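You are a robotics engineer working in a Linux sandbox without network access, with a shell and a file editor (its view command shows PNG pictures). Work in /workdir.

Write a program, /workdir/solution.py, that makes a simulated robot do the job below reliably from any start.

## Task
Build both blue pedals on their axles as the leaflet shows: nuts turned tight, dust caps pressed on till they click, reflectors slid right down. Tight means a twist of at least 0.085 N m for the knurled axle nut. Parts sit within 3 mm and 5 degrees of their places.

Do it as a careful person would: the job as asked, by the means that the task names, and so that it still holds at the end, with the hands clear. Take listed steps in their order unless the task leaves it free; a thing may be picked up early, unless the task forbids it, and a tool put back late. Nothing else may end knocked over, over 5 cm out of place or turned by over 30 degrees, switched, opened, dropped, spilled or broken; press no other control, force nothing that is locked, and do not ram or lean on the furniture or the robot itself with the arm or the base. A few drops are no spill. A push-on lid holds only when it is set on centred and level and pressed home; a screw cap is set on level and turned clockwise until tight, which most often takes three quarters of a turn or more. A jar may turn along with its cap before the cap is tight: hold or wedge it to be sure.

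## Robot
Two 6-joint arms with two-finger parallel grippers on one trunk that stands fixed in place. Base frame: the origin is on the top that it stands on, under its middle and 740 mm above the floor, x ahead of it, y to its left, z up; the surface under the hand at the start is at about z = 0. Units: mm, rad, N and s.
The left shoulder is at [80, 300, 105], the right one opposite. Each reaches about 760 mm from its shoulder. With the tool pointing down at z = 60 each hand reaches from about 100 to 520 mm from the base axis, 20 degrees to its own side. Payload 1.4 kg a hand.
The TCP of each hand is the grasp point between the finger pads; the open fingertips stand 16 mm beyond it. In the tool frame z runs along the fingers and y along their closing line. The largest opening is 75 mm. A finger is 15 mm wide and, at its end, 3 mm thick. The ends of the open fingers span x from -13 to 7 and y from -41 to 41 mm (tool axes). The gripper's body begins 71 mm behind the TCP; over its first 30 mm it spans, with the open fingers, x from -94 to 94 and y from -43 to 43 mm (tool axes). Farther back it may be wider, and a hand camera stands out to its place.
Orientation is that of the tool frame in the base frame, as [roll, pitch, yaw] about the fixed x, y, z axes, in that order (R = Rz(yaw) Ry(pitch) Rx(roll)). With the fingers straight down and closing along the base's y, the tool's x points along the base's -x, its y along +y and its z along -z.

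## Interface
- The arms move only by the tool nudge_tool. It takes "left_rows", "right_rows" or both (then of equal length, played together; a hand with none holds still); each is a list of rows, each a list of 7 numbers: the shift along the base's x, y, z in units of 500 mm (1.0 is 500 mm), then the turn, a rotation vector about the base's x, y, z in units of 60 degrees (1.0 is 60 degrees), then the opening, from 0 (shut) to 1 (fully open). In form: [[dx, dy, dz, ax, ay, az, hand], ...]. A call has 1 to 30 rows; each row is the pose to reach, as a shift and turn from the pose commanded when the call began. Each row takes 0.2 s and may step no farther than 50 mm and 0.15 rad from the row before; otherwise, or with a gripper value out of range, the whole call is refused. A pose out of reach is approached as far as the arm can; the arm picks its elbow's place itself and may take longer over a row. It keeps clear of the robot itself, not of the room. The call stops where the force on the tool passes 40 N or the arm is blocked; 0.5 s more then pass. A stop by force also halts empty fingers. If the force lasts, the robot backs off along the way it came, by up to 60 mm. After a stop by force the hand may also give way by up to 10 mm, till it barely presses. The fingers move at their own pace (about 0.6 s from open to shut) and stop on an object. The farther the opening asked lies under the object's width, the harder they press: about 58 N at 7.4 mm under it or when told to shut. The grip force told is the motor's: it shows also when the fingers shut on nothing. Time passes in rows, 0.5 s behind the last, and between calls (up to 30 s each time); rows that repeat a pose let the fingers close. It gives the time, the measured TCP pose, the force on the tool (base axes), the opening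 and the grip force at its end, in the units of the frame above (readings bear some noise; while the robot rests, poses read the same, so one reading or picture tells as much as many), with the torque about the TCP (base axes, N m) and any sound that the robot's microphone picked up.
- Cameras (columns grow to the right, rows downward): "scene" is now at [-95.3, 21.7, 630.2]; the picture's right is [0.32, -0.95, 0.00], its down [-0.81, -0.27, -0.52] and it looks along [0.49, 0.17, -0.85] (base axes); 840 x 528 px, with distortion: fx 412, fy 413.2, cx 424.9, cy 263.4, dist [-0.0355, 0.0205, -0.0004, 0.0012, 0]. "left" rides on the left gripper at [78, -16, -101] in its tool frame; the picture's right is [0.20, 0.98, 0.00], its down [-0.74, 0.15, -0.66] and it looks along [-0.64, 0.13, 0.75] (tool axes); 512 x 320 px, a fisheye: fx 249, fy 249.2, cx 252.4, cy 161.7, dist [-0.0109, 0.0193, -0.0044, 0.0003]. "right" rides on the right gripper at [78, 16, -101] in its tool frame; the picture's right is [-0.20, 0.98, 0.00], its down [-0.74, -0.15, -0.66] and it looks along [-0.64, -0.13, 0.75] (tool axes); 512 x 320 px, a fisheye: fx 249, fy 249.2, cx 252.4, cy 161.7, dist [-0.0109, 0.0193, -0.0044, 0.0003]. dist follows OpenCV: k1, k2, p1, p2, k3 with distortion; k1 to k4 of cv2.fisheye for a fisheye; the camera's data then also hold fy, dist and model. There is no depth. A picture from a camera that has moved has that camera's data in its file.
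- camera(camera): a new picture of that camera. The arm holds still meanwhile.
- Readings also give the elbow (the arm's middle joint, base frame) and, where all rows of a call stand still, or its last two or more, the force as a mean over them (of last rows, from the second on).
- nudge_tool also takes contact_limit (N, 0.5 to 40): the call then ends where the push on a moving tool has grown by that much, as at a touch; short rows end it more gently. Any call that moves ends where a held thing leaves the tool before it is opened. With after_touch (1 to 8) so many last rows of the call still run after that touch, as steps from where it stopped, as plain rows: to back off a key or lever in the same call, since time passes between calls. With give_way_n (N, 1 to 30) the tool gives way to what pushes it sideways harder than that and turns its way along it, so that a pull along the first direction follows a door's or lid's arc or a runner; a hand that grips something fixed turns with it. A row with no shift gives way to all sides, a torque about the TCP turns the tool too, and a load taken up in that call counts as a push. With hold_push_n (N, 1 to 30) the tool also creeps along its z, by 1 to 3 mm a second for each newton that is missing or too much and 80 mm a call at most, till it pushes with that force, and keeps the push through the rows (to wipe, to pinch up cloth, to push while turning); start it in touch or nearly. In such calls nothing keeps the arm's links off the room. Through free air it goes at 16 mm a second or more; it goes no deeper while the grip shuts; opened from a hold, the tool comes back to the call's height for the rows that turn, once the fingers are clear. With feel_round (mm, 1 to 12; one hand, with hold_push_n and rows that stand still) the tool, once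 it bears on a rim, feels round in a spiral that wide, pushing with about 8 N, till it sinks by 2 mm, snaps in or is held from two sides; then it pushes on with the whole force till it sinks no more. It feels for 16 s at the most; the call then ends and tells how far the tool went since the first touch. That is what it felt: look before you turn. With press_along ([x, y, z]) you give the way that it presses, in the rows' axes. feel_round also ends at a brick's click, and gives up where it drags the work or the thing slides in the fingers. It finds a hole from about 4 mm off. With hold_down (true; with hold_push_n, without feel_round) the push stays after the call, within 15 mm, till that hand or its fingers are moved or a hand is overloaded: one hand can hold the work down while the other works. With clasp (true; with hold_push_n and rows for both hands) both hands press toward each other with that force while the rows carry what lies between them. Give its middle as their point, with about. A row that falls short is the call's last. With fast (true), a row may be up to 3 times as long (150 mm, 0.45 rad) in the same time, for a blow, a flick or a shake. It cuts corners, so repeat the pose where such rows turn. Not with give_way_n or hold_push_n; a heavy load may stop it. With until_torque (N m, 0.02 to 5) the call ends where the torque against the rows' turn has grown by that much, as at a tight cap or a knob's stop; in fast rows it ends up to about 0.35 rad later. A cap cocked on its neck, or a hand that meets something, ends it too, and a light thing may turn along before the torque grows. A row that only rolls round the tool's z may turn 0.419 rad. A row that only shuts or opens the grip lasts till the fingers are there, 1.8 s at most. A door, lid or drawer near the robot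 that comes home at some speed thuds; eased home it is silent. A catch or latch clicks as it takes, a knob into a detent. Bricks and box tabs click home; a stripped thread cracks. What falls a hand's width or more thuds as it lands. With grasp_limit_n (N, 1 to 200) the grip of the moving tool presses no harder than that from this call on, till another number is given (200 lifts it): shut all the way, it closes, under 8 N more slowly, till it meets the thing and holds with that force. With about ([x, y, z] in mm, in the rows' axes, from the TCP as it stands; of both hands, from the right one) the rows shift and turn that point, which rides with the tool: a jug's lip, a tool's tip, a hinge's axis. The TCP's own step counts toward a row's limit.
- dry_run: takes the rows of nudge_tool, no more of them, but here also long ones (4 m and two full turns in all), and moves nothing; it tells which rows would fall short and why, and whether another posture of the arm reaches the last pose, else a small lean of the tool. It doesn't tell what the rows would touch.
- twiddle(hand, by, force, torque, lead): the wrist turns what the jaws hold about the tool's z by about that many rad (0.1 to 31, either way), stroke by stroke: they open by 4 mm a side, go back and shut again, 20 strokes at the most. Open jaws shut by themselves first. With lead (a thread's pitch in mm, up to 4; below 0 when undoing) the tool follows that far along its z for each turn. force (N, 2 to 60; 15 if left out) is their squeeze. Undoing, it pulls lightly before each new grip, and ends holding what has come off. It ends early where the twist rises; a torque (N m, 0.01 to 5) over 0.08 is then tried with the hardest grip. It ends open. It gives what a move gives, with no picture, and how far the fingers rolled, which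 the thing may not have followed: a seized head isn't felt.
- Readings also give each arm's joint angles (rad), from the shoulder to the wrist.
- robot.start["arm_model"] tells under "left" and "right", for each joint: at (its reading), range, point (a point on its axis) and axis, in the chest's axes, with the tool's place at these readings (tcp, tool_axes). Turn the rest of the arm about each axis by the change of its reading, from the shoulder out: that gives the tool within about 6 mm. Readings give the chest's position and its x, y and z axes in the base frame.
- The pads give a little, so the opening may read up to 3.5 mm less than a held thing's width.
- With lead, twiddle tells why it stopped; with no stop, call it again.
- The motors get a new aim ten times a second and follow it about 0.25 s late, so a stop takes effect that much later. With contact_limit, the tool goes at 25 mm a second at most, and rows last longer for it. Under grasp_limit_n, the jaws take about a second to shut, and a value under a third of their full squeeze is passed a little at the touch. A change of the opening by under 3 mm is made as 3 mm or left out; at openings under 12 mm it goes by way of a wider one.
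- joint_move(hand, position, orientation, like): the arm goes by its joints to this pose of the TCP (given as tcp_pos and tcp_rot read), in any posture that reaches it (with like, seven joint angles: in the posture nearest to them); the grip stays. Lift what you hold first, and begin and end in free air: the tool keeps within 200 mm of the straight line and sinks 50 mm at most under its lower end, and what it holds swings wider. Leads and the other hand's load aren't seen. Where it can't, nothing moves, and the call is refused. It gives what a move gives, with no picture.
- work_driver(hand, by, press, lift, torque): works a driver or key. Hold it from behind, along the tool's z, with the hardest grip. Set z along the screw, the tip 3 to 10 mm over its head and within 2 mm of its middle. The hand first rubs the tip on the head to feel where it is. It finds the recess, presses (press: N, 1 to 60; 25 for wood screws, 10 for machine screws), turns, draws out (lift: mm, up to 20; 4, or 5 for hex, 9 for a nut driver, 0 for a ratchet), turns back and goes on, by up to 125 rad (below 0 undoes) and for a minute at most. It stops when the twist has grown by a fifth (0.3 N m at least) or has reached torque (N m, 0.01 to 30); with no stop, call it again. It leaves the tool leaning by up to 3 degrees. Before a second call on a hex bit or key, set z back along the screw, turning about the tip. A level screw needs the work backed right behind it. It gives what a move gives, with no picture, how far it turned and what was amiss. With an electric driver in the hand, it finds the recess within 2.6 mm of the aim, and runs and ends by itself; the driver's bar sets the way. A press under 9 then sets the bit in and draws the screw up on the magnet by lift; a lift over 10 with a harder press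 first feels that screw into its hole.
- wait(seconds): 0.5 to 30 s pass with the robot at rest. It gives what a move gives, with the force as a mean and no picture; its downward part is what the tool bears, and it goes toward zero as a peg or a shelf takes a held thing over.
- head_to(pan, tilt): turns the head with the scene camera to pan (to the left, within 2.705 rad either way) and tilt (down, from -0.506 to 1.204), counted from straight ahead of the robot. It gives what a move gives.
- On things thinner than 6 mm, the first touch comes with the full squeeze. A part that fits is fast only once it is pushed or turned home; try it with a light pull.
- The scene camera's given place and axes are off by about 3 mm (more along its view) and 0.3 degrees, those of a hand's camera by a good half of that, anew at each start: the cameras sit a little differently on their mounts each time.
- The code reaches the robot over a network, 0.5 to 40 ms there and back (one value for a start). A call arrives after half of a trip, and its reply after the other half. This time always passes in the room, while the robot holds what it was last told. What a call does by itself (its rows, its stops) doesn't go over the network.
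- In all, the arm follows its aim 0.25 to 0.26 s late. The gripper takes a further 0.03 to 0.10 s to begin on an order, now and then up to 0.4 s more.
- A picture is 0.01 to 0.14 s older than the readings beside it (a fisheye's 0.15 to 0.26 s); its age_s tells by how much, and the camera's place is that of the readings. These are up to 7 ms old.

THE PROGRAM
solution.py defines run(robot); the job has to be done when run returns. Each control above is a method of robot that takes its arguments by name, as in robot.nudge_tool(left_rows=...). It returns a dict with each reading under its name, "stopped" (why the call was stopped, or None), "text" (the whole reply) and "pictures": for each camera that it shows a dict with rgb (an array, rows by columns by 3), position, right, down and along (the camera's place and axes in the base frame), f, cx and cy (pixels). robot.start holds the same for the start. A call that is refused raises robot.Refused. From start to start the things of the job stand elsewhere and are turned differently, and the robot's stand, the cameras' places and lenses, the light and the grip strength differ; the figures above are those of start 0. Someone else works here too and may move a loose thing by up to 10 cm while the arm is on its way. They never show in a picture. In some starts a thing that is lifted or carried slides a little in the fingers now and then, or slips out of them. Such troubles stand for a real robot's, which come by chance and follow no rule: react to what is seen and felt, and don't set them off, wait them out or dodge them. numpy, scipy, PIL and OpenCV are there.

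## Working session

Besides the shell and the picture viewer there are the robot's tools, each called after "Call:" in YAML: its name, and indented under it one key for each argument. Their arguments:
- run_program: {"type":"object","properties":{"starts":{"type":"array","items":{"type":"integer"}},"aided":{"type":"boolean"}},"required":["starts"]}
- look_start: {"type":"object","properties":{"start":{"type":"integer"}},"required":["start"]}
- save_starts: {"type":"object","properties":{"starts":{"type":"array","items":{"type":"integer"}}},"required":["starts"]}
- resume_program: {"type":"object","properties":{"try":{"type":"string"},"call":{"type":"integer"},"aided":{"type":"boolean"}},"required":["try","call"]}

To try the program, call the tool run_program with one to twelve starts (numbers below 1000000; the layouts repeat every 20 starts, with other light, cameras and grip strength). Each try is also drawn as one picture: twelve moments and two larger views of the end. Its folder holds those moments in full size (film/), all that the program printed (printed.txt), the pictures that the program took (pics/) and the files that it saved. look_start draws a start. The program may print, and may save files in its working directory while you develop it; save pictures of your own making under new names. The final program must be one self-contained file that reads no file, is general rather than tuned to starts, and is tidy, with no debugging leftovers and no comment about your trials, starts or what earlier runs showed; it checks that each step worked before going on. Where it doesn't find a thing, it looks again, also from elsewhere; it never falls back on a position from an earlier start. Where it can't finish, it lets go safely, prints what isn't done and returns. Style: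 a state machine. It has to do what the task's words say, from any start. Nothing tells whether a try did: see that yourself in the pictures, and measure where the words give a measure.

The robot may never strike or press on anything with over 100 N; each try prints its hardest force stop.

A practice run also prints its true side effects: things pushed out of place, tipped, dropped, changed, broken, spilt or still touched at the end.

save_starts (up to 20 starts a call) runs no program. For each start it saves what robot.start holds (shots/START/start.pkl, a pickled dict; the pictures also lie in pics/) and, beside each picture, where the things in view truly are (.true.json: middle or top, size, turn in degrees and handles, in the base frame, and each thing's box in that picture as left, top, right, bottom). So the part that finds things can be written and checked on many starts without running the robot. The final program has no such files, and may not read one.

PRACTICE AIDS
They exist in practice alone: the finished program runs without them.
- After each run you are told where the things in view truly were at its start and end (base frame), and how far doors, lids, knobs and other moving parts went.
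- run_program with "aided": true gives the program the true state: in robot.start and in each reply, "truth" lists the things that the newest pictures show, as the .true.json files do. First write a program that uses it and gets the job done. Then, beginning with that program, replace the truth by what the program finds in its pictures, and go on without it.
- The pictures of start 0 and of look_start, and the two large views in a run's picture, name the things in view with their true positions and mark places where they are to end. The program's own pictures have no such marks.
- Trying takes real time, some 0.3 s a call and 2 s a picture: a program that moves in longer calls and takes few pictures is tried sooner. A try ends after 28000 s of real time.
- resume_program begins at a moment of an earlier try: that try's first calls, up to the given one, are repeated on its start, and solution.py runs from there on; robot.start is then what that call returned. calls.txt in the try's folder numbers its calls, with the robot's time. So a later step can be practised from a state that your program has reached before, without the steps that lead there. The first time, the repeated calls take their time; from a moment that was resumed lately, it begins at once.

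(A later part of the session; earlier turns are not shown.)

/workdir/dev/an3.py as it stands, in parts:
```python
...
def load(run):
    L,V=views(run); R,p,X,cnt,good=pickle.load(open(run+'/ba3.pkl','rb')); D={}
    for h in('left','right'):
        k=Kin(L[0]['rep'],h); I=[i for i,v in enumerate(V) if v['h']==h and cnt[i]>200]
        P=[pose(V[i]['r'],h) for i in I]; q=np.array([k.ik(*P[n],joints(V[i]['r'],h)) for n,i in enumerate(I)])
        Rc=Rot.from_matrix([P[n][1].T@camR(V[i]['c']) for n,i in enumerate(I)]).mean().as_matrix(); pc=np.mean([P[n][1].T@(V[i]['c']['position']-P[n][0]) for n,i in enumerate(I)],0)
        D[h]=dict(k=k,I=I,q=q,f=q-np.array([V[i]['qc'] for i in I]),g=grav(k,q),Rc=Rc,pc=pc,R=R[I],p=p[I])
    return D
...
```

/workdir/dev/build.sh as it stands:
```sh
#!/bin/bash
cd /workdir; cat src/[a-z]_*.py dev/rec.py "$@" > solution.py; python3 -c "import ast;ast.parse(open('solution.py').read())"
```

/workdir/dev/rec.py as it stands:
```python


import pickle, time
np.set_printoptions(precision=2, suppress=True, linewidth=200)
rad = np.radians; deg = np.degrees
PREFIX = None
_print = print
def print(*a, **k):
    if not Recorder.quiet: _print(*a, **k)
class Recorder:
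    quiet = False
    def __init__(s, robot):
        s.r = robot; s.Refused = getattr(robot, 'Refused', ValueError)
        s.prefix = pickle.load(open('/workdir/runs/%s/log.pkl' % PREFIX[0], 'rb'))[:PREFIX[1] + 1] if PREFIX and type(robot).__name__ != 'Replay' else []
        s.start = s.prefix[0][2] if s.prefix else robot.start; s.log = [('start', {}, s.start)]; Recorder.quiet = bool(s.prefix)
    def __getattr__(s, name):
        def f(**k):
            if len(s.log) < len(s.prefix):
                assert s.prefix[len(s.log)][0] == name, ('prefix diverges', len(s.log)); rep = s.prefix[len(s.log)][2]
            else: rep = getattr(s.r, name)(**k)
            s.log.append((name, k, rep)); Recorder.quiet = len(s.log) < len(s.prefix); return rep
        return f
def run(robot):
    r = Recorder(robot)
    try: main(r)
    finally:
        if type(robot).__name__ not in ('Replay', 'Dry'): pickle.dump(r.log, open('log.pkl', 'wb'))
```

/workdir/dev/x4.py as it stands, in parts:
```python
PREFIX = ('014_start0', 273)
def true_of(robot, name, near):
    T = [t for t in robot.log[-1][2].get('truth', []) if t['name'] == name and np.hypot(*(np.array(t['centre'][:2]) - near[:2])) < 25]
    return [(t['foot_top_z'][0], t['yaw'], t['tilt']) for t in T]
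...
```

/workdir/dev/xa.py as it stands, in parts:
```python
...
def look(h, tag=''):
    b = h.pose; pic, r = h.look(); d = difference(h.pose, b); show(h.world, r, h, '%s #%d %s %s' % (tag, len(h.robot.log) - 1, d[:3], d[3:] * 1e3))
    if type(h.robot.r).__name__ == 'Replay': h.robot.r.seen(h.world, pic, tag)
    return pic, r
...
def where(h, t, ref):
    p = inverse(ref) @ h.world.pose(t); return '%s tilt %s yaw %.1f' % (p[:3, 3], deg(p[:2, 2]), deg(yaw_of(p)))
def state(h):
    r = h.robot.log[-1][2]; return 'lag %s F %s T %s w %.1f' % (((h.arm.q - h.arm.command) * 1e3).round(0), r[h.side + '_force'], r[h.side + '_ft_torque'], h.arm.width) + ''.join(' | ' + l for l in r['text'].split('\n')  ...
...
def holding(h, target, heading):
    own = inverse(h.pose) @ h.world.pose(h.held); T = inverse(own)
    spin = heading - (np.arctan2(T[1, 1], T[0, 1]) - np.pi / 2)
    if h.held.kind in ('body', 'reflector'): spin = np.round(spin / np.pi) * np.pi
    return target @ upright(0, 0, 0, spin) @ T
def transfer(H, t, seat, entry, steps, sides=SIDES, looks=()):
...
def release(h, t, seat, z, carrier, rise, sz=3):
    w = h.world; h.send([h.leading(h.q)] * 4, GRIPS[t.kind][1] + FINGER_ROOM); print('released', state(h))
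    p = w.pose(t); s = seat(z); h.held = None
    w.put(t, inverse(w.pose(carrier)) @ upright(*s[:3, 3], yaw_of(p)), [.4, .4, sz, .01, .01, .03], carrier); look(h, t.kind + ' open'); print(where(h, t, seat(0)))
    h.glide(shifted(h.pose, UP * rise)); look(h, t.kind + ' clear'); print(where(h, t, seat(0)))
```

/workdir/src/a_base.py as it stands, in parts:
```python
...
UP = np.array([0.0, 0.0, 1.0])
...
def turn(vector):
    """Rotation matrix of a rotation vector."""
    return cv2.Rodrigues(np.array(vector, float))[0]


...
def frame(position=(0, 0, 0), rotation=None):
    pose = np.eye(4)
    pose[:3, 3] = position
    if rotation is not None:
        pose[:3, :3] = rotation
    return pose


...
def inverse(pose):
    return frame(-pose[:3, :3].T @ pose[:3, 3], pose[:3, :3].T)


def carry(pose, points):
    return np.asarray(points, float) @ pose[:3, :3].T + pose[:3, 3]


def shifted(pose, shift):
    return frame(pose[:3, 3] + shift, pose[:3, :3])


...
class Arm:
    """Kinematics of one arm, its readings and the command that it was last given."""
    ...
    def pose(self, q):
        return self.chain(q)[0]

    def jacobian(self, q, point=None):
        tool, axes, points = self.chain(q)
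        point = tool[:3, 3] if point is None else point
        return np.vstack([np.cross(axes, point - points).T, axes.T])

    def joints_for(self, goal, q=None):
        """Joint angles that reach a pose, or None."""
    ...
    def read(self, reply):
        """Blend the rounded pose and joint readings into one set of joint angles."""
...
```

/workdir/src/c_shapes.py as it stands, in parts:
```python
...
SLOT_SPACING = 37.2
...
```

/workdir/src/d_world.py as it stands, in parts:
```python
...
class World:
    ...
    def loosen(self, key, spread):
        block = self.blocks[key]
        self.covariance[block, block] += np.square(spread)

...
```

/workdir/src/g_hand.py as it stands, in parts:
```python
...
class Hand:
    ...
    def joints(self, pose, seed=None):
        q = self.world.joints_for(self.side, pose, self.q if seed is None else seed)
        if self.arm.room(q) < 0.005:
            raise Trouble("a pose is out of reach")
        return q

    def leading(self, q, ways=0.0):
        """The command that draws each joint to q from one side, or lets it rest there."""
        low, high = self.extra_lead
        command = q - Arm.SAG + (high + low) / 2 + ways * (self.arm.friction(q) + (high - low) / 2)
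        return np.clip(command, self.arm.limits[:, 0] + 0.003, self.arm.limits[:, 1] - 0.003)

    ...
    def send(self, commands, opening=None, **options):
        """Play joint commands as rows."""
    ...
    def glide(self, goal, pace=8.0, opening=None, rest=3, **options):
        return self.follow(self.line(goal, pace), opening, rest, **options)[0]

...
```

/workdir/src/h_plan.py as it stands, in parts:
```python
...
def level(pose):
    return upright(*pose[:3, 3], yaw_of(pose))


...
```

```bash
cd /workdir; grep -E "^[0-9]+ [0-9]+ z|turn" runs/015_start0/printed.txt | cut -c1-150 | head -62; python3 - <<'E'
import pickle
L=pickle.load(open('/workdir/runs/015_start0/log.pkl','rb'))
import collections
c=collections.Counter()
for n,k,r in L[1:]:
    for l in r['text'].split('\n'):
        c[l.split(':')[0][:50]]+=1
print(c)
E
```

```text
0 15 z 122.0 [(121.0, -68.0, 0)] [(113.0, -105.0, 3)] [(37.0, 90.0, 0)]
  turn -0 lag [  9.  28. -11.  20.  19.  11.] F [5.3, -4.0, 3.1] T [0.05, -0.02, 0.06] w 17.3 15.5
  turn -0 lag [  7.  28. -11.  21.  16.  10.] F [4.8, -4.8, 2.1] T [0.1, 0.0, 0.07] w 17.3 15.4
  turn -0 lag [ -1.   3.  -9. -23.  18.   9.] F [2.1, -0.9, 1.9] T [-0.03, -0.04, 0.08] w 17.3 15.5
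  turn 0 lag [  8. -22.  24. -21.  19.  14.] F [-5.0, 2.6, -0.3] T [-0.02, -0.13, 0.09] w 17.3 15.3
  turn -0 lag [ -1. -26.  28. -26.  20.   9.] F [-4.6, 2.2, -0.5] T [0.03, -0.04, 0.07] w 17.3 15.3
1 15 z 121.7 [(121.0, -167.0, 0)] [(113.0, -105.0, 3)] [(37.0, 90.0, 0)]
  turn 0 lag [ 9. 24. -7. 19. 18. 14.] F [5.4, -4.3, 2.7] T [0.07, 0.0, 0.02] w 17.0 15.2
  turn 0 lag [  9.  31. -17.  29.  19.  14.] F [4.9, -2.8, 1.8] T [0.02, 0.05, 0.08] w 17.0 15.2
  turn 0 lag [  8.  26. -10. -20.  18.  14.] F [4.2, -2.7, 0.3] T [0.02, -0.15, 0.1] w 17.0 14.6
  turn -0 lag [ -0. -27.  27. -24.  22.  13.] F [-5.3, 2.7, -0.5] T [-0.02, -0.1, 0.11] w 17.0 15.2
  turn 0 lag [  7. -23.  22. -18.  20.  14.] F [-5.5, 2.2, -0.4] T [0.03, -0.06, 0.08] w 17.0 15.0
2 15 z 121.4 [(121.0, 91.0, 0)] [(113.0, -105.0, 3)] [(37.0, 90.0, 0)]
  turn 0 lag [ 9. 25. -7. 20. 20. 15.] F [4.2, -3.8, 2.7] T [0.1, 0.07, 0.1] w 17.0 15.3
  turn 0 lag [  8.  29. -12.  23.  17.  16.] F [4.4, -3.9, 2.8] T [0.13, 0.08, 0.08] w 17.0 15.1
  turn -0 lag [ -0.   3. -11. -20.  21.  11.] F [3.3, -1.1, 2.9] T [-0.05, -0.09, 0.08] w 17.0 15.0
  turn -0 lag [  9. -25.  26. -21.  21.  11.] F [-4.6, 1.5, 0.4] T [-0.03, -0.1, 0.05] w 17.0 15.0
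  turn 0 lag [  8. -23.  24. -21.  20.  12.] F [-5.9, 1.7, 0.6] T [0.04, -0.16, 0.11] w 17.0 15.2
3 15 z 121.3 [(120.0, -5.0, 0)] [(113.0, -106.0, 2)] [(37.0, 89.0, 0)]
  turn 0 lag [ 9. 22. -6. 17. 19. 17.] F [3.9, -4.4, 1.8] T [0.11, 0.05, 0.08] w 17.0 15.7
  turn 0 lag [ 7. 24. -8. 20. 17. 13.] F [5.0, -3.5, 2.2] T [0.03, 0.04, 0.12] w 17.0 16.0
  turn 0 lag [  0. -29.  10. -25.  20.  13.] F [-2.9, 2.0, 1.3] T [-0.03, -0.11, 0.09] w 17.0 15.3
  turn -0 lag [  6. -25.  24. -20.  15.   8.] F [-6.3, 2.2, 0.0] T [0.03, -0.13, 0.1] w 17.0 15.8
  turn 0 lag [ -1. -25.  24. -21.  20.  17.] F [-5.6, 2.0, 0.1] T [0.0, -0.08, 0.1] w 17.0 15.4
4 15 z 121.0 [(120.0, -102.0, 0)] [(113.0, -106.0, 1)] [(37.0, 89.0, 0)]
  turn -0 lag [ -1.  31. -14.  22.  18.  12.] F [5.7, -2.7, 2.0] T [0.07, 0.06, 0.1] w 17.0 14.6
  turn 0 lag [  8.  32. -14.  23.  17.  14.] F [3.6, -2.7, 0.7] T [0.06, 0.01, 0.07] w 17.0 15.6
  turn 0 lag [  1.  25.  -6. -29.  21.  15.] F [4.7, -2.7, 1.8] T [-0.05, -0.05, 0.06] w 17.0 15.9
  turn 0 lag [  7. -22.  25. -24.  17.  13.] F [-5.0, 2.0, 0.0] T [0.0, -0.08, 0.04] w 17.0 16.0
  turn 0 lag [  0. -26.  30. -29.  20.  19.] F [-4.4, 2.3, -0.1] T [0.01, 0.0, 0.1] w 17.0 15.5
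5 15 z 120.9 [(120.0, 159.0, 0)] [(113.0, -106.0, 0)] [(37.0, 89.0, 0)]
  turn -0 lag [ -0.  28. -11.  23.  20.  14.] F [4.3, -2.8, 0.5] T [0.07, 0.03, 0.1] w 16.6 16.4
  turn 0 lag [ 10.  30. -14.  26.  23.  18.] F [3.5, -3.1, 1.8] T [0.07, 0.02, 0.07] w 16.6 16.1
  turn 0 lag [  9.   4. -13. -18.  20.  16.] F [1.2, -2.1, 2.9] T [0.0, -0.15, 0.11] w 16.6 16.7
  turn 1 lag [  5. -25.  27. -22.  17.  25.] F [-3.9, 0.4, -0.3] T [-0.02, -0.07, 0.23] w 17.0 16.7
  turn 0 lag [ -9. -27.  29. -28.  17.  12.] F [-5.4, 2.3, 0.4] T [0.0, -0.09, 0.14] w 17.0 16.3
6 15 z 120.6 [(120.0, 81.0, 0)] [(113.0, -107.0, 0)] [(37.0, 89.0, 0)]
  turn 1 lag [ 8. 25. -9. 22. 18. 26.] F [4.8, -4.2, 2.2] T [0.11, 0.07, 0.19] w 17.0 14.6
  turn 0 lag [ 0. 24. -7. 21. 21. 20.] F [5.3, -2.4, 2.2] T [0.11, 0.08, 0.1] w 17.0 15.1
  turn 0 lag [  6. -26.  26. -23.  15.  18.] F [-5.5, 1.2, 1.1] T [0.01, -0.1, 0.16] w 17.0 15.7
  turn 0 lag [ -2. -26.  26. -24.  19.  23.] F [-5.3, 2.4, -0.4] T [-0.02, -0.1, 0.18] w 17.0 13.9
  turn -0 lag [ -1. -24.  24. -21.  18.  10.] F [-4.3, 1.9, 0.5] T [0.04, -0.09, 0.05] w 17.0 15.2
7 15 z 120.6 [(120.0, 81.0, 0)] [(113.0, -107.0, 0)] [(37.0, 89.0, 0)]
  turn 0 lag [ 8. 24. -5. 20. 16. 25.] F [4.0, -3.4, 1.0] T [0.1, 0.06, 0.19] w 17.0 14.0
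  turn -0 lag [  0.  28. -12.  26.  19.  12.] F [4.7, -2.8, 3.1] T [0.08, 0.04, 0.11] w 17.0 14.3
  turn 0 lag [  7. -25.  -9. -23.  15.  18.] F [0.3, -0.5, 1.8] T [-0.01, -0.1, 0.14] w 17.0 16.0
  turn 1 lag [  1. -26.  27. -25.  21.  25.] F [-5.1, 2.9, 0.7] T [-0.01, -0.1, 0.2] w 17.0 13.9
  turn -0 lag [  1. -25.  25. -24.  20.  12.] F [-6.1, 2.0, -0.4] T [0.05, -0.07, 0.13] w 17.0 14.4
8 25 z 120.5 [(120.0, 81.0, 0)] [(113.0, -107.0, 0)] [(37.0, 89.0, 0)]
  turn 0 lag [-0. 25. -9. 24. 18. 21.] F [5.1, -3.3, 3.0] T [0.08, 0.02, 0.19] w 16.6 22.7
  turn 1 lag [  6.  28. -13.  24.  17.  23.] F [4.0, -3.2, 2.2] T [0.06, 0.04, 0.14] w 17.0 23.6
  turn 1 lag [ -0. -26. -10. -21.  22.  29.] F [-0.5, -0.2, 2.5] T [0.0, -0.09, 0.23] w 17.0 23.4
  turn 0 lag [ -1. -25.  24. -25.  22.  25.] F [-3.8, 2.4, -0.4] T [-0.02, -0.06, 0.21] w 16.6 22.4
  turn 0 lag [  6. -25.  24. -22.  17.  17.] F [-6.3, 2.4, -0.5] T [0.0, -0.12, 0.13] w 17.0 23.8
9 40 z 120.5 [(120.0, 78.0, 0)] [(113.0, -107.0, 0)] [(37.0, 89.0, 0)]
  turn 1 lag [  5.  27. -10.  22.  13.  26.] F [4.1, -3.3, 1.8] T [0.06, 0.02, 0.24] w 16.6 34.4
  turn 1 lag [-10.  28. -12.  24.  17.  25.] F [3.4, -0.6, 0.2] T [0.05, 0.04, 0.21] w 16.6 36.3
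  turn 1 lag [ -0. -25.  -7. -21.  24.  37.] F [-1.2, 0.6, 1.5] T [-0.04, -0.08, 0.32] w 16.6 36.7
  turn 1 lag [  7. -24.  25. -24.  19.  27.] F [-4.6, 1.5, -0.2] T [0.03, -0.06, 0.23] w 16.6 34.4
  turn 0 lag [ -0. -25.  25. -24.  22.  24.] F [-4.9, 2.0, -0.3] T [0.01, -0.09, 0.19] w 16.6 36.7
10 200 z 120.6 [(120.0, 78.0, 0)] [(113.0, -107.0, 0)] [(37.0, 89.0, 0)]
  turn 1 lag [  7.  28. -12.  22.  20.  35.] F [4.4, -4.2, 1.6] T [0.09, 0.12, 0.25] w 16.3 57.8
Counter({'time': 312, 'left_tcp_pos': 312, 'left_tcp_rot': 312, 'left_force': 312, 'left_ft_torque': 312, 'left_width': 312, 'left_gripper_force': 312, 'left_joint angles': 312, 'left_elbow': 312, 'right_tcp_pos': 312, 'right_tcp_rot': 312, 'right_force': 312, 'right_ft_torque': 312, 'right_width': 312, 'right_gripper_force': 312, 'right_joint angles': 312, 'right_elbow': 312, 'chest position': 312, 'chest axes': 312, 'head pan, tilt': 312, "left joints allow a turn about the tool's z of": 307, 'left_mean force': 279, 'right_mean force': 279, 'taken': 82, "right joints allow a turn about the tool's z of": 1})
```

```bash
cd /workdir; export OMP_NUM_THREADS=1 OPENBLAS_NUM_THREADS=1; cat dev/lags.py; cat > dev/stiff.py <<'E'
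exec(open('/workdir/dev/lib.py').read())
L=pickle.load(open(sys.argv[1]+'/log.pkl','rb')); side=sys.argv[2]; a=Arm(L[0][2],side); X=[];Y=[]
cmd=a.pose(a.q); qc=a.q
for n,k,r in L[1:]:
    if n=='joint_move' and k['hand']==side: cmd=frame(k['position'],Rotation.from_euler('xyz',k['orientation']).as_matrix()); qc=np.array(k['like'])[Arm.JOINTS]
    if n=='nudge_tool' and side+'_rows' in k:
        m=np.array(k[side+'_rows'][-1]); cmd=frame(cmd[:3,3]+m[:3]*500,turn(m[3:6]*np.pi/3)@cmd[:3,:3]); qc=a.joints_for(cmd,qc); a.read(r)
        J=a.jacobian(a.q); J[:3]/=1000; F=r.get(side+'_mean force',r[side+'_force'])
        X.append(a.q-qc); Y.append(J.T@np.r_[F,r[side+'_ft_torque']])
X=np.array(X);Y=np.array(Y)
for j in range(6):
    c=np.polyfit(X[:,j],Y[:,j],1); c2=np.polyfit(Y[:,j],X[:,j],1); print(j,c, 1/c2[0],'res',np.std(Y[:,j]-np.polyval(c,X[:,j])),'range',X[:,j].min(),X[:,j].max())
E
python3 dev/stiff.py runs/015_start0 left
```

```text
from lib import *
L=pickle.load(open(sys.argv[1]+'/log.pkl','rb')); h=sys.argv[2]; a=Arm(L[0][2],h); lo,hi=eval(sys.argv[3]) if len(sys.argv)>3 else (0,999)
np.set_printoptions(precision=1,formatter={'float':lambda v:'%6.1f'%v})
for i,(n,k,r) in enumerate(L):
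    if n=='joint_move' and k['hand']==h: a.command=a.joints_for(frame(k['position'],Rotation.from_euler('xyz',k['orientation']).as_matrix()),a.q)
    elif n=='nudge_tool' and h+'_rows' in k:
        m=np.array(k[h+'_rows'][-1]); T=a.pose(a.command); a.command=a.joints_for(frame(T[:3,3]+m[:3]*500,turn(m[3:6]*np.pi/3)@T[:3,:3]),a.command)
    else: continue
    q=a.q.copy(); a.read(r)
    if lo<=i<=hi: print('%3d %2d'%(i,len(k.get(h+'_rows',[]))),'dq',np.clip((a.q-q)*1e3,-999,999),'lag',a.lag*1e3,'F',np.array(r[h+'_force']),r['stopped'] or '')
0 [33.65 -0.04] 46.18417753276397 res 0.12962089305588054 range -0.012783323321615081 0.010031377268854058
1 [-8.07 -0.12] -99.01547038799607 res 0.5639231993415892 range -0.03230118981489832 0.03736106419692187
2 [72.77 -0.27] 87.1057624284556 res 0.5461139200873697 range -0.033528699323210676 0.03830888545740896
3 [-36.72   0.18] -62.41632802218341 res 0.6464544037508813 range -0.034845503888295326 0.04901389116216215
4 [-3.78  0.04] -13.054657743540805 res 0.08547223808582975 range -0.02128917259346319 0.026868597198247635
5 [10.74  0.01] 12.98936912719335 res 0.0771395020011634 range -0.030934242480032847 0.056964793154538645
```

```bash
cd /workdir; export OMP_NUM_THREADS=1 OPENBLAS_NUM_THREADS=1; cat > dev/stiff.py <<'E'
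exec(open('/workdir/dev/lib.py').read())
L=pickle.load(open(sys.argv[1]+'/log.pkl','rb')); side=sys.argv[2]; a=Arm(L[0][2],side); X=[];Y=[];JJ=[];I=[]
cmd=a.pose(a.q); qc=a.q
for i,(n,k,r) in enumerate(L[1:],1):
    if n=='joint_move' and k['hand']==side: cmd=frame(k['position'],Rotation.from_euler('xyz',k['orientation']).as_matrix()); qc=np.array(k['like'])[Arm.JOINTS]
    if n=='nudge_tool' and side+'_rows' in k:
        m=np.array(k[side+'_rows'][-1]); cmd=frame(cmd[:3,3]+m[:3]*500,turn(m[3:6]*np.pi/3)@cmd[:3,:3]); qc=a.joints_for(cmd,qc); a.read(r)
        J=a.jacobian(a.q); J[:3]/=1000; F=r.get(side+'_mean force',r[side+'_force'])
        X.append(a.q-qc-Arm.SAG); Y.append(np.r_[F,r[side+'_ft_torque']]); JJ.append(J); I.append(i)
X=np.array(X);Y=np.array(Y);JJ=np.array(JJ)
for name,M in (('full',np.linalg.inv(JJ.transpose(0,2,1))),('forceonly',np.linalg.pinv(JJ[:,:3].transpose(0,2,1)))):
    A=np.concatenate([M[:,:3]*X[:,None,:],M[:,:3]],2).reshape(-1,12); c=np.linalg.lstsq(A,Y[:,:3].ravel(),rcond=None)[0]
    print(name,c,(Y[:,:3]-(A@c).reshape(-1,3)).std(0),Y.std(0))
M=np.linalg.inv(JJ.transpose(0,2,1))
A=np.concatenate([M[:,3:]*X[:,None,:],M[:,3:]],2).reshape(-1,12); c=np.linalg.lstsq(A,Y[:,3:].ravel(),rcond=None)[0]
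print('torque',c,(Y[:,3:]-(A@c).reshape(-1,3)).std(0))
E
python3 dev/stiff.py runs/015_start0 left
```

```text
full [27.78 28.13 25.78 -2.6  -6.74  5.87 -0.25 -0.06 -0.17 -0.07  0.11  0.22] [0.76 0.5  1.13] [3.58 2.31 2.27 0.06 0.07 0.09]
forceonly [ 39.42  20.95 127.17   1.12   2.93  89.97  -0.07  -0.05   0.21  -0.12   0.28   1.67] [1.41 0.8  1.38] [3.58 2.31 2.27 0.06 0.07 0.09]
torque [-1.89 -0.42  0.05  2.5   1.86  4.65 -0.03  0.05  0.11  0.07  0.01  0.02] [0.04 0.03 0.04]
```

```bash
cd /workdir; export OMP_NUM_THREADS=1 OPENBLAS_NUM_THREADS=1; sed "s/PREFIX = ('014_start0', 273)/PREFIX = ('015_start0', 394)/" dev/x4.py > dev/x5.py; cat >> dev/x5.py <<'E'
    jig = P['jig'][0]; S = ['left']; leftmost = lambda k: max(P[k], key=lambda t: w.pose(t)[1, 3])
    h.glide(shifted(h.pose, UP * 30))
    t = leftmost('cap'); h, hd = transfer(H, t, axle, 131, (127, 123, 119, 115), S, (123,))
    point = (inverse(h.pose) @ w.pose(t))[:3, 3]
    for F in (4, 8, 12, 16, 20, 24, 28, 32):
        z = (inverse(axle(0)) @ w.pose(t))[2, 3]; q = h.joints(holding(h, axle(z), hd)); J = h.arm.jacobian(q, carry(h.arm.pose(q), point)); J[:3] /= 1000
        ways = np.sign(np.linalg.solve(J, [0, 0, -1, 0, 0, 0])) * [0, 1, 1, 1, 0, 0]
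        c = h.leading(q, ways) + J.T @ [0, 0, -F, 0, 0, 0] / Arm.STIFFNESS
        r = h.send(list(np.linspace(h.arm.command, c, 4)[1:]) + [c] * 3); print(F, where(h, t, axle(0)), state(h), [(k, v) for k, v in r.items() if 'sound' in k or 'hear' in k])
        if 'click' in r['text']: print(r['text']); break
    w.loosen(t, [0, 0, 2, 0, 0, 0]); look(h); print(where(h, t, axle(0)), true_of(robot, 'pedal dust cap', axle(0)[:3, 3]))
    h.send(list(np.linspace(h.arm.command, h.leading(h.q), 6)[1:]))
    release(h, t, axle, (inverse(axle(0)) @ w.pose(t))[2, 3], jig, 30); print(true_of(robot, 'pedal dust cap', axle(0)[:3, 3]))
    body = min(P['body'], key=lambda b: np.linalg.norm(w.pose(b)[:3, 3] - axle(37)[:3, 3]))
    for sg, t in zip((1, -1), sorted(P['reflector'], key=lambda t: -w.pose(t)[1, 3])):
        def slot(z):
            p = level(w.pose(body) @ frame((sg * SLOT_SPACING, 0, 0))); p[2, 3] = z; return p
        h, hd = transfer(H, t, slot, 101, (97, 92, 80, 65, 54), S, (92,))
        release(h, t, slot, 45, body, 50, 6); print(true_of(robot, 'pedal reflector', slot(0)[:3, 3]))
E
dev/build.sh dev/xa.py dev/x5.py && python3 dev/sim.py 0 | grep -E "plan|ok|Error"
```

```text
  look  #394 [-0.08  0.14  0.22] [-0.29  0.09  0.88] bod 0.58/41 jig 0.88/13 cap 0.94/11 nut 0.69/10 fin 0.91/9 fin 0.84/8
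cap plan 1.18 left 12.000000000000002 -14.999999999999998 -119.99999999999999
  look cap hover #397 [0. 0. 0.] [0. 0. 0.] bod 0.00/18 jig 0.00/36 rac 0.00/9 cap 0.00/5 cap 0.00/11 fin 0.00/6 fin 0.00/8
  look cap near #402 [0. 0. 0.] [0. 0. 0.] bod 0.00/18 jig 0.00/24 rac 0.00/8 cap 0.00/5 cap 0.00/11 fin 0.00/6 fin 0.00/8
  look cap around #404 [0. 0. 0.] [0. 0. 0.] bod 0.00/27 jig 0.00/18 rac 0.00/7 cap 0.00/4 cap 0.00/11 fin 0.00/6 fin 0.00/8
  look cap shut #406 [0. 0. 0.] [0. 0. 0.] bod 0.00/45 jig 0.00/28 rac 0.00/7 cap 0.00/4 cap 0.00/7 fin 0.00/4 fin 0.00/5
  look cap lifted #408 [0. 0. 0.] [0. 0. 0.] bod 0.00/32 jig 0.00/40 rac 0.00/9 cap 0.00/5 cap 0.00/7 fin 0.00/4 fin 0.00/5
  look cap above #410 [0. 0. 0.] [0. 0. 0.] bod 0.00/10 bod 0.00/41 jig 0.00/35 red 0.00/4 cap 0.00/10 cap 0.00/7 nut 0.00/10 fin 0.00/4 fin 0.00/5
  look cap over #419 [0. 0. 0.] [0. 0. 0.] bod 0.00/6 bod 0.00/41 jig 0.00/36 cap 0.00/9 cap 0.00/7 nut 0.00/10 fin 0.00/4 fin 0.00/5
  look cap over #423 [0. 0. 0.] [0. 0. 0.] bod 0.00/6 bod 0.00/41 jig 0.00/36 cap 0.00/9 cap 0.00/7 nut 0.00/10 fin 0.00/4 fin 0.00/5
  look cap z123 #426 [0. 0. 0.] [0. 0. 0.] bod 0.00/5 bod 0.00/40 jig 0.00/37 cap 0.00/8 cap 0.00/7 nut 0.00/10 fin 0.00/4 fin 0.00/5
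  look cap z115 #429 [0. 0. 0.] [0. 0. 0.] bod 0.00/4 bod 0.00/40 jig 0.00/38 cap 0.00/8 cap 0.00/7 nut 0.00/10 fin 0.00/4 fin 0.00/5
  look  #438 [0. 0. 0.] [0. 0. 0.] 
  look cap open #441 [0. 0. 0.] [0. 0. 0.] 
  look cap clear #443 [0. 0. 0.] [0. 0. 0.] cap 0.00/11 fin 0.00/8
reflector plan 2.74 left 12.000000000000002 -90.0 -90.0
  look reflector hover #446 [0. 0. 0.] [0. 0. 0.] bod 0.00/17 jig 0.00/33 rac 0.00/17 red 0.00/13 gre 0.00/4 ref 0.00/12 ref 0.00/12 ref 0.00/12 ref 0.00/12 cap 0.00/11 cap 0.00/10 nut 0.00/10 fin 0.00/7 fin 0.00/8
  look reflector near #448 [0. 0. 0.] [0. 0. 0.] bod 0.00/15 jig 0.00/32 rac 0.00/17 red 0.00/13 ref 0.00/12 ref 0.00/12 ref 0.00/12 ref 0.00/12 cap 0.00/11 cap 0.00/9 nut 0.00/10 fin 0.00/7 fin 0.00/8
  look reflector around #450 [0. 0. 0.] [0. 0. 0.] bod 0.00/6 jig 0.00/28 rac 0.00/17 red 0.00/13 ref 0.00/12 ref 0.00/12 ref 0.00/12 ref 0.00/12 cap 0.00/11 cap 0.00/6 nut 0.00/10 fin 0.00/7 fin 0.00/8
  look reflector shut #452 [0. 0. 0.] [0. 0. 0.] bod 0.00/5 jig 0.00/30 rac 0.00/16 red 0.00/13 ref 0.00/12 ref 0.00/12 ref 0.00/12 ref 0.00/12 cap 0.00/11 cap 0.00/7 nut 0.00/10 fin 0.00/7 fin 0.00/8
  look reflector lifted #454 [0. 0. 0.] [0. 0. 0.] bod 0.00/5 bod 0.00/17 jig 0.00/37 rac 0.00/17 red 0.00/13 gre 0.00/9 ref 0.00/12 ref 0.00/12 ref 0.00/12 ref 0.00/17 cap 0.00/11 cap 0.00/11 nut 0.00/10 fin 0.00/7 fin 0.00/8
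  look reflector above #456 [0. 0. 0.] [0. 0. 0.] bod 0.00/36 jig 0.00/22 ref 0.00/17 cap 0.00/8 nut 0.00/10 nut 0.00/8 fin 0.00/7 fin 0.00/8
  look reflector over #461 [0. 0. 0.] [0. 0. 0.] bod 0.00/35 jig 0.00/26 ref 0.00/17 cap 0.00/7 nut 0.00/10 nut 0.00/4 fin 0.00/7 fin 0.00/8
  look reflector over #464 [0. 0. 0.] [0. 0. 0.] bod 0.00/35 jig 0.00/26 ref 0.00/17 cap 0.00/7 nut 0.00/10 nut 0.00/4 fin 0.00/7 fin 0.00/8
  look reflector z92 #467 [0. 0. 0.] [0. 0. 0.] bod 0.00/35 jig 0.00/29 ref 0.00/13 cap 0.00/7 nut 0.00/10 fin 0.00/7 fin 0.00/8
  look reflector z54 #471 [0. 0. 0.] [0. 0. 0.] bod 0.00/38 jig 0.00/26 ref 0.00/10 cap 0.00/6 nut 0.00/10 fin 0.00/7 fin 0.00/8
  look reflector open #473 [0. 0. 0.] [0. 0. 0.] bod 0.00/38 jig 0.00/27 ref 0.00/8 cap 0.00/6 nut 0.00/10 fin 0.00/7 fin 0.00/8
  look reflector clear #475 [0. 0. 0.] [0. 0. 0.] bod 0.00/34 jig 0.00/22 ref 0.00/9 cap 0.00/7 nut 0.00/10 nut 0.00/5 fin 0.00/7 fin 0.00/8
reflector plan 2.92 left 12.000000000000002 -90.0 -90.0
  look reflector hover #477 [0. 0. 0.] [0. 0. 0.] bod 0.00/13 bod 0.00/14 jig 0.00/40 rac 0.00/19 red 0.00/13 gre 0.00/10 ref 0.00/12 ref 0.00/12 ref 0.00/12 cap 0.00/11 cap 0.00/10 nut 0.00/10 fin 0.00/7 fin 0.00/8
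  look reflector near #482 [0. 0. 0.] [0. 0. 0.] bod 0.00/5 bod 0.00/7 jig 0.00/35 rac 0.00/18 red 0.00/13 gre 0.00/10 ref 0.00/12 ref 0.00/12 ref 0.00/12 cap 0.00/11 cap 0.00/6 nut 0.00/10 fin 0.00/7 fin 0.00/8
  look reflector around #484 [0. 0. 0.] [0. 0. 0.] bod 0.00/4 bod 0.00/3 jig 0.00/24 rac 0.00/17 red 0.00/13 gre 0.00/10 ref 0.00/12 ref 0.00/12 ref 0.00/12 cap 0.00/11 nut 0.00/10 fin 0.00/7 fin 0.00/8
  look reflector shut #486 [0. 0. 0.] [0. 0. 0.] bod 0.00/6 bod 0.00/6 jig 0.00/32 rac 0.00/18 red 0.00/13 gre 0.00/10 ref 0.00/12 ref 0.00/12 ref 0.00/12 cap 0.00/11 cap 0.00/4 nut 0.00/10 fin 0.00/7 fin 0.00/8
  look reflector lifted #488 [0. 0. 0.] [0. 0. 0.] bod 0.00/18 bod 0.00/12 jig 0.00/39 rac 0.00/19 red 0.00/13 gre 0.00/10 ref 0.00/12 ref 0.00/12 ref 0.00/17 cap 0.00/11 cap 0.00/9 nut 0.00/10 fin 0.00/7 fin 0.00/8
  look reflector above #490 [0. 0. 0.] [0. 0. 0.] bod 0.00/31 jig 0.00/35 ref 0.00/17 ref 0.00/8 cap 0.00/11 nut 0.00/10 nut 0.00/10 fin 0.00/7 fin 0.00/8
  look reflector over #499 [0. 0. 0.] [0. 0. 0.] bod 0.00/31 jig 0.00/37 ref 0.00/17 ref 0.00/8 cap 0.00/11 nut 0.00/10 nut 0.00/10 fin 0.00/7 fin 0.00/8
  look reflector over #508 [0. 0. 0.] [0. 0. 0.] bod 0.00/31 jig 0.00/37 ref 0.00/17 ref 0.00/8 cap 0.00/11 nut 0.00/10 nut 0.00/10 fin 0.00/7 fin 0.00/8
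  look reflector z92 #511 [0. 0. 0.] [0. 0. 0.] bod 0.00/32 jig 0.00/35 ref 0.00/13 ref 0.00/8 cap 0.00/11 nut 0.00/10 nut 0.00/10 fin 0.00/7 fin 0.00/8
  look reflector z54 #515 [0. 0. 0.] [0. 0. 0.] bod 0.00/32 jig 0.00/40 ref 0.00/12 ref 0.00/8 cap 0.00/11 nut 0.00/10 nut 0.00/10 fin 0.00/7 fin 0.00/8
  look reflector open #517 [0. 0. 0.] [0. 0. 0.] bod 0.00/34 jig 0.00/37 ref 0.00/9 ref 0.00/8 cap 0.00/11 nut 0.00/10 nut 0.00/10 fin 0.00/7 fin 0.00/8
  look reflector clear #519 [0. 0. 0.] [0. 0. 0.] bod 0.00/33 jig 0.00/25 ref 0.00/9 ref 0.00/8 cap 0.00/11 nut 0.00/10 nut 0.00/10 fin 0.00/7 fin 0.00/8
dry run ok
```

```bash
cd /workdir; export OMP_NUM_THREADS=1 OPENBLAS_NUM_THREADS=1; sed -i "s/        if 'click' in r\['text'\]: print(r\['text'\]); break/        if 'click' in r['text'] or z < 108: print(r['text']); break/" dev/x5.py; dev/build.sh dev/xa.py dev/x5.py && grep -n "z < 108" solution.py
```

```text
1285:        if 'click' in r['text'] or z < 108: print(r['text']); break
```

Call:
resume_program:
  try: "015_start0"
  call: 394
  aided: true

```text
start 0: the program ran to its end; ended at 1122 s after 111 calls; force stops 0; side effects: none; picture: runs/016_start0/film.png
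truly, at the start (base frame, mm): large red bearing middle [256.0, 127.0, 17.0], turned -90.0 degrees; pedal body middle [165.0, 217.0, 39.0], turned 153.0 degrees; small green bearing middle [256.0, 182.0, 17.0], turned -90.0 degrees; pedal reflector middle [255.0, 71.0, 37.0], turned -90.0 degrees; pedal reflector middle [255.0, 35.0, 37.0], turned -90.0 degrees; large red bearing middle [254.0, -93.0, 17.0], turned -90.0 degrees; pedal body middle [258.0, -205.0, 39.0], turned 177.0 degrees; small green bearing middle [253.0, -148.0, 17.0], turned -90.0 degrees; pedal reflector middle [255.0, -1.0, 37.0], turned -90.0 degrees; pedal reflector middle [254.0, -37.0, 37.0], turned -90.0 degrees; knurled axle nut middle [448.0, 201.0, 6.0], turned 96.0 degrees; pedal dust cap middle [286.0, 262.0, 11.0], turned 53.0 degrees; knurled axle nut middle [427.0, -150.0, 6.0], turned 131.0 degrees; pedal dust cap middle [476.0, -131.0, 11.0], turned 128.0 degrees; arbor spacer middle [425.0, -300.0, 6.0], turned -90.0 degrees; arbor spacer middle [315.0, -400.0, 77.0], turned -90.0 degrees
truly, at the end (base frame, mm): pedal body middle [385.0, 130.0, 76.0], turned 89.0 degrees; pedal reflector middle [385.0, 166.0, 81.0], turned -91.0 degrees; pedal reflector middle [384.0, 93.0, 81.0], turned -91.0 degrees; large red bearing middle [254.0, -93.0, 17.0], turned -90.0 degrees; pedal body middle [258.0, -205.0, 39.0], turned 177.0 degrees; small green bearing middle [253.0, -148.0, 17.0], turned -90.0 degrees; pedal reflector middle [255.0, -1.0, 37.0], turned -90.0 degrees; pedal reflector middle [254.0, -37.0, 37.0], turned -90.0 degrees; pedal dust cap middle [385.0, 130.0, 126.0], turned 39.0 degrees; knurled axle nut middle [427.0, -150.0, 6.0], turned 131.0 degrees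; pedal dust cap middle [476.0, -131.0, 11.0], turned 128.0 degrees; arbor spacer middle [315.0, -400.0, 77.0], turned -90.0 degrees; steel wire wheel middle [315.0, -400.0, 65.0], turned -90.0 degrees; pedal parts board middle [255.0, 17.0, 12.0], turned -90.0 degrees; stripping disc middle [425.0, -380.0, 7.0], turned -90.0 degrees; brass wheel middle [275.0, -280.0, 6.0], turned -90.0 degrees
f 0.60/11 ref 0.63/9 cap 0.96/11 cap 0.64/11 nut 0.85/10 fin 0.80/5 fin 0.84/5
[ -1.21   0.58 115.  ] tilt [ 0.08 -0.22] yaw 0.0 [13.13  0.33 66.14] tilt [-11.08  -0.41] yaw 90.7
 settle [-0.21 -0.46  0.24]
  look reflector over #488 [ 0.01 -0.    0.42] [-0.53 -1.11 -0.9 ] bod 0.77/29 jig 0.70/37 ref 0.55/11 ref 0.58/9 cap 0.96/11 cap 0.64/11 nut 0.90/10 fin 0.82/5 fin 0.93/5
[ -0.49   0.16 105.65] tilt [ 0.07 -0.16] yaw -0.0 [13.16  0.34 66.13] tilt [-11.12  -0.41] yaw 90.7
 settle [-0.32 -0.41  0.65]
  look reflector over #494 [-0.02  0.1   0.06] [ 0.44 -0.16 -0.4 ] bod 0.77/29 jig 0.69/37 ref 0.60/11 ref 0.60/9 cap 0.97/11 cap 0.63/11 nut 0.92/10 fin 0.81/5 fin 0.93/5
[ -0.27   0.31 105.72] tilt [ 0.15 -0.02] yaw 0.0 [13.14  0.35 66.13] tilt [-11.12  -0.41] yaw 90.6
97 [ 0.42 -0.34 99.33] tilt [-0.05  0.08] yaw 0.1 lag [ -1.  36. -21.  30. -17.  -1.] F [6.3, -4.8, 3.4] T [0.0, 0.12, -0.01] w 6.1
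92 [ 0.49 -0.25 93.94] tilt [0.   0.13] yaw 0.1 lag [ -1.  33. -14.  24.  -2.  -1.] F [5.5, -4.4, 2.3] T [0.04, 0.07, -0.03] w 6.1
  look reflector z92 #497 [-0.25 -0.19 -0.65] [ 0.84  2.01 -0.4 ] bod 0.67/29 jig 0.71/38 ref 0.56/7 ref 0.54/9 cap 0.95/11 cap 0.50/11 nut 0.85/10 fin 0.82/5 fin 0.93/5
[ 0.35  0.13 93.29] tilt [-0.05  0.03] yaw 0.0 [13.13  0.34 66.12] tilt [-11.11  -0.41] yaw 90.7
80 [ 0.29 -0.32 82.21] tilt [-0.07 -0.01] yaw 0.1 lag [ -1.  37. -21.  31.  -1.   0.] F [5.8, -4.3, 2.3] T [0.06, 0.05, 0.0] w 6.1
65 [ 0.63 -0.19 67.46] tilt [-0.08 -0.04] yaw 0.1 lag [ -0.  36. -21.  32.  -1.   0.] F [5.8, -3.9, 2.8] T [0.09, 0.06, -0.03] w 6.1
54 [ 0.51 -0.64 57.29] tilt [0.01 0.11] yaw 0.1 lag [ -1.  34. -20.  31.  -1.   1.] F [4.8, -2.9, 2.2] T [0.04, 0.07, -0.01] w 6.1
  look reflector z54 #501 [-0.71 -0.03 -0.44] [ 0.82  2.96 -0.53] bod 0.66/30 jig 0.68/44 ref 0.35/4 ref 0.42/9 cap 0.95/11 cap 0.57/10 nut 0.86/10 fin 0.47/5 fin 0.85/5
[ 0.54  0.27 56.84] tilt [-0.04 -0.06] yaw 0.0 [13.13  0.34 66.12] tilt [-11.11  -0.41] yaw 90.7
released lag [-1.  4. 11. -3. -2.  1.] F [0.5, 0.7, -0.6] T [0.03, -0.03, 0.02] w 21.1
  look reflector open #503 [ 0.26 -0.15  0.29] [-1.02 -1.37  0.02] bod 0.63/31 jig 0.67/44 ref 0.31/8 ref 0.51/9 cap 0.95/11 cap 0.57/8 nut 0.90/10 fin 0.92/7 fin 0.92/8
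[ 0. -0. 45.] tilt [ 0. -0.] yaw 0.1
  look reflector clear #505 [0.12 0.26 0.57] [-0.35 -1.5  -0.6 ] bod 0.65/29 jig 0.69/37 ref 0.58/9 ref 0.50/9 cap 0.96/11 cap 0.64/11 nut 0.90/10 fin 0.89/7 fin 0.78/8
[ 0.14  0.04 47.95] tilt [0.24 0.12] yaw -0.2
[(49.0, -91.0, 0)]
```

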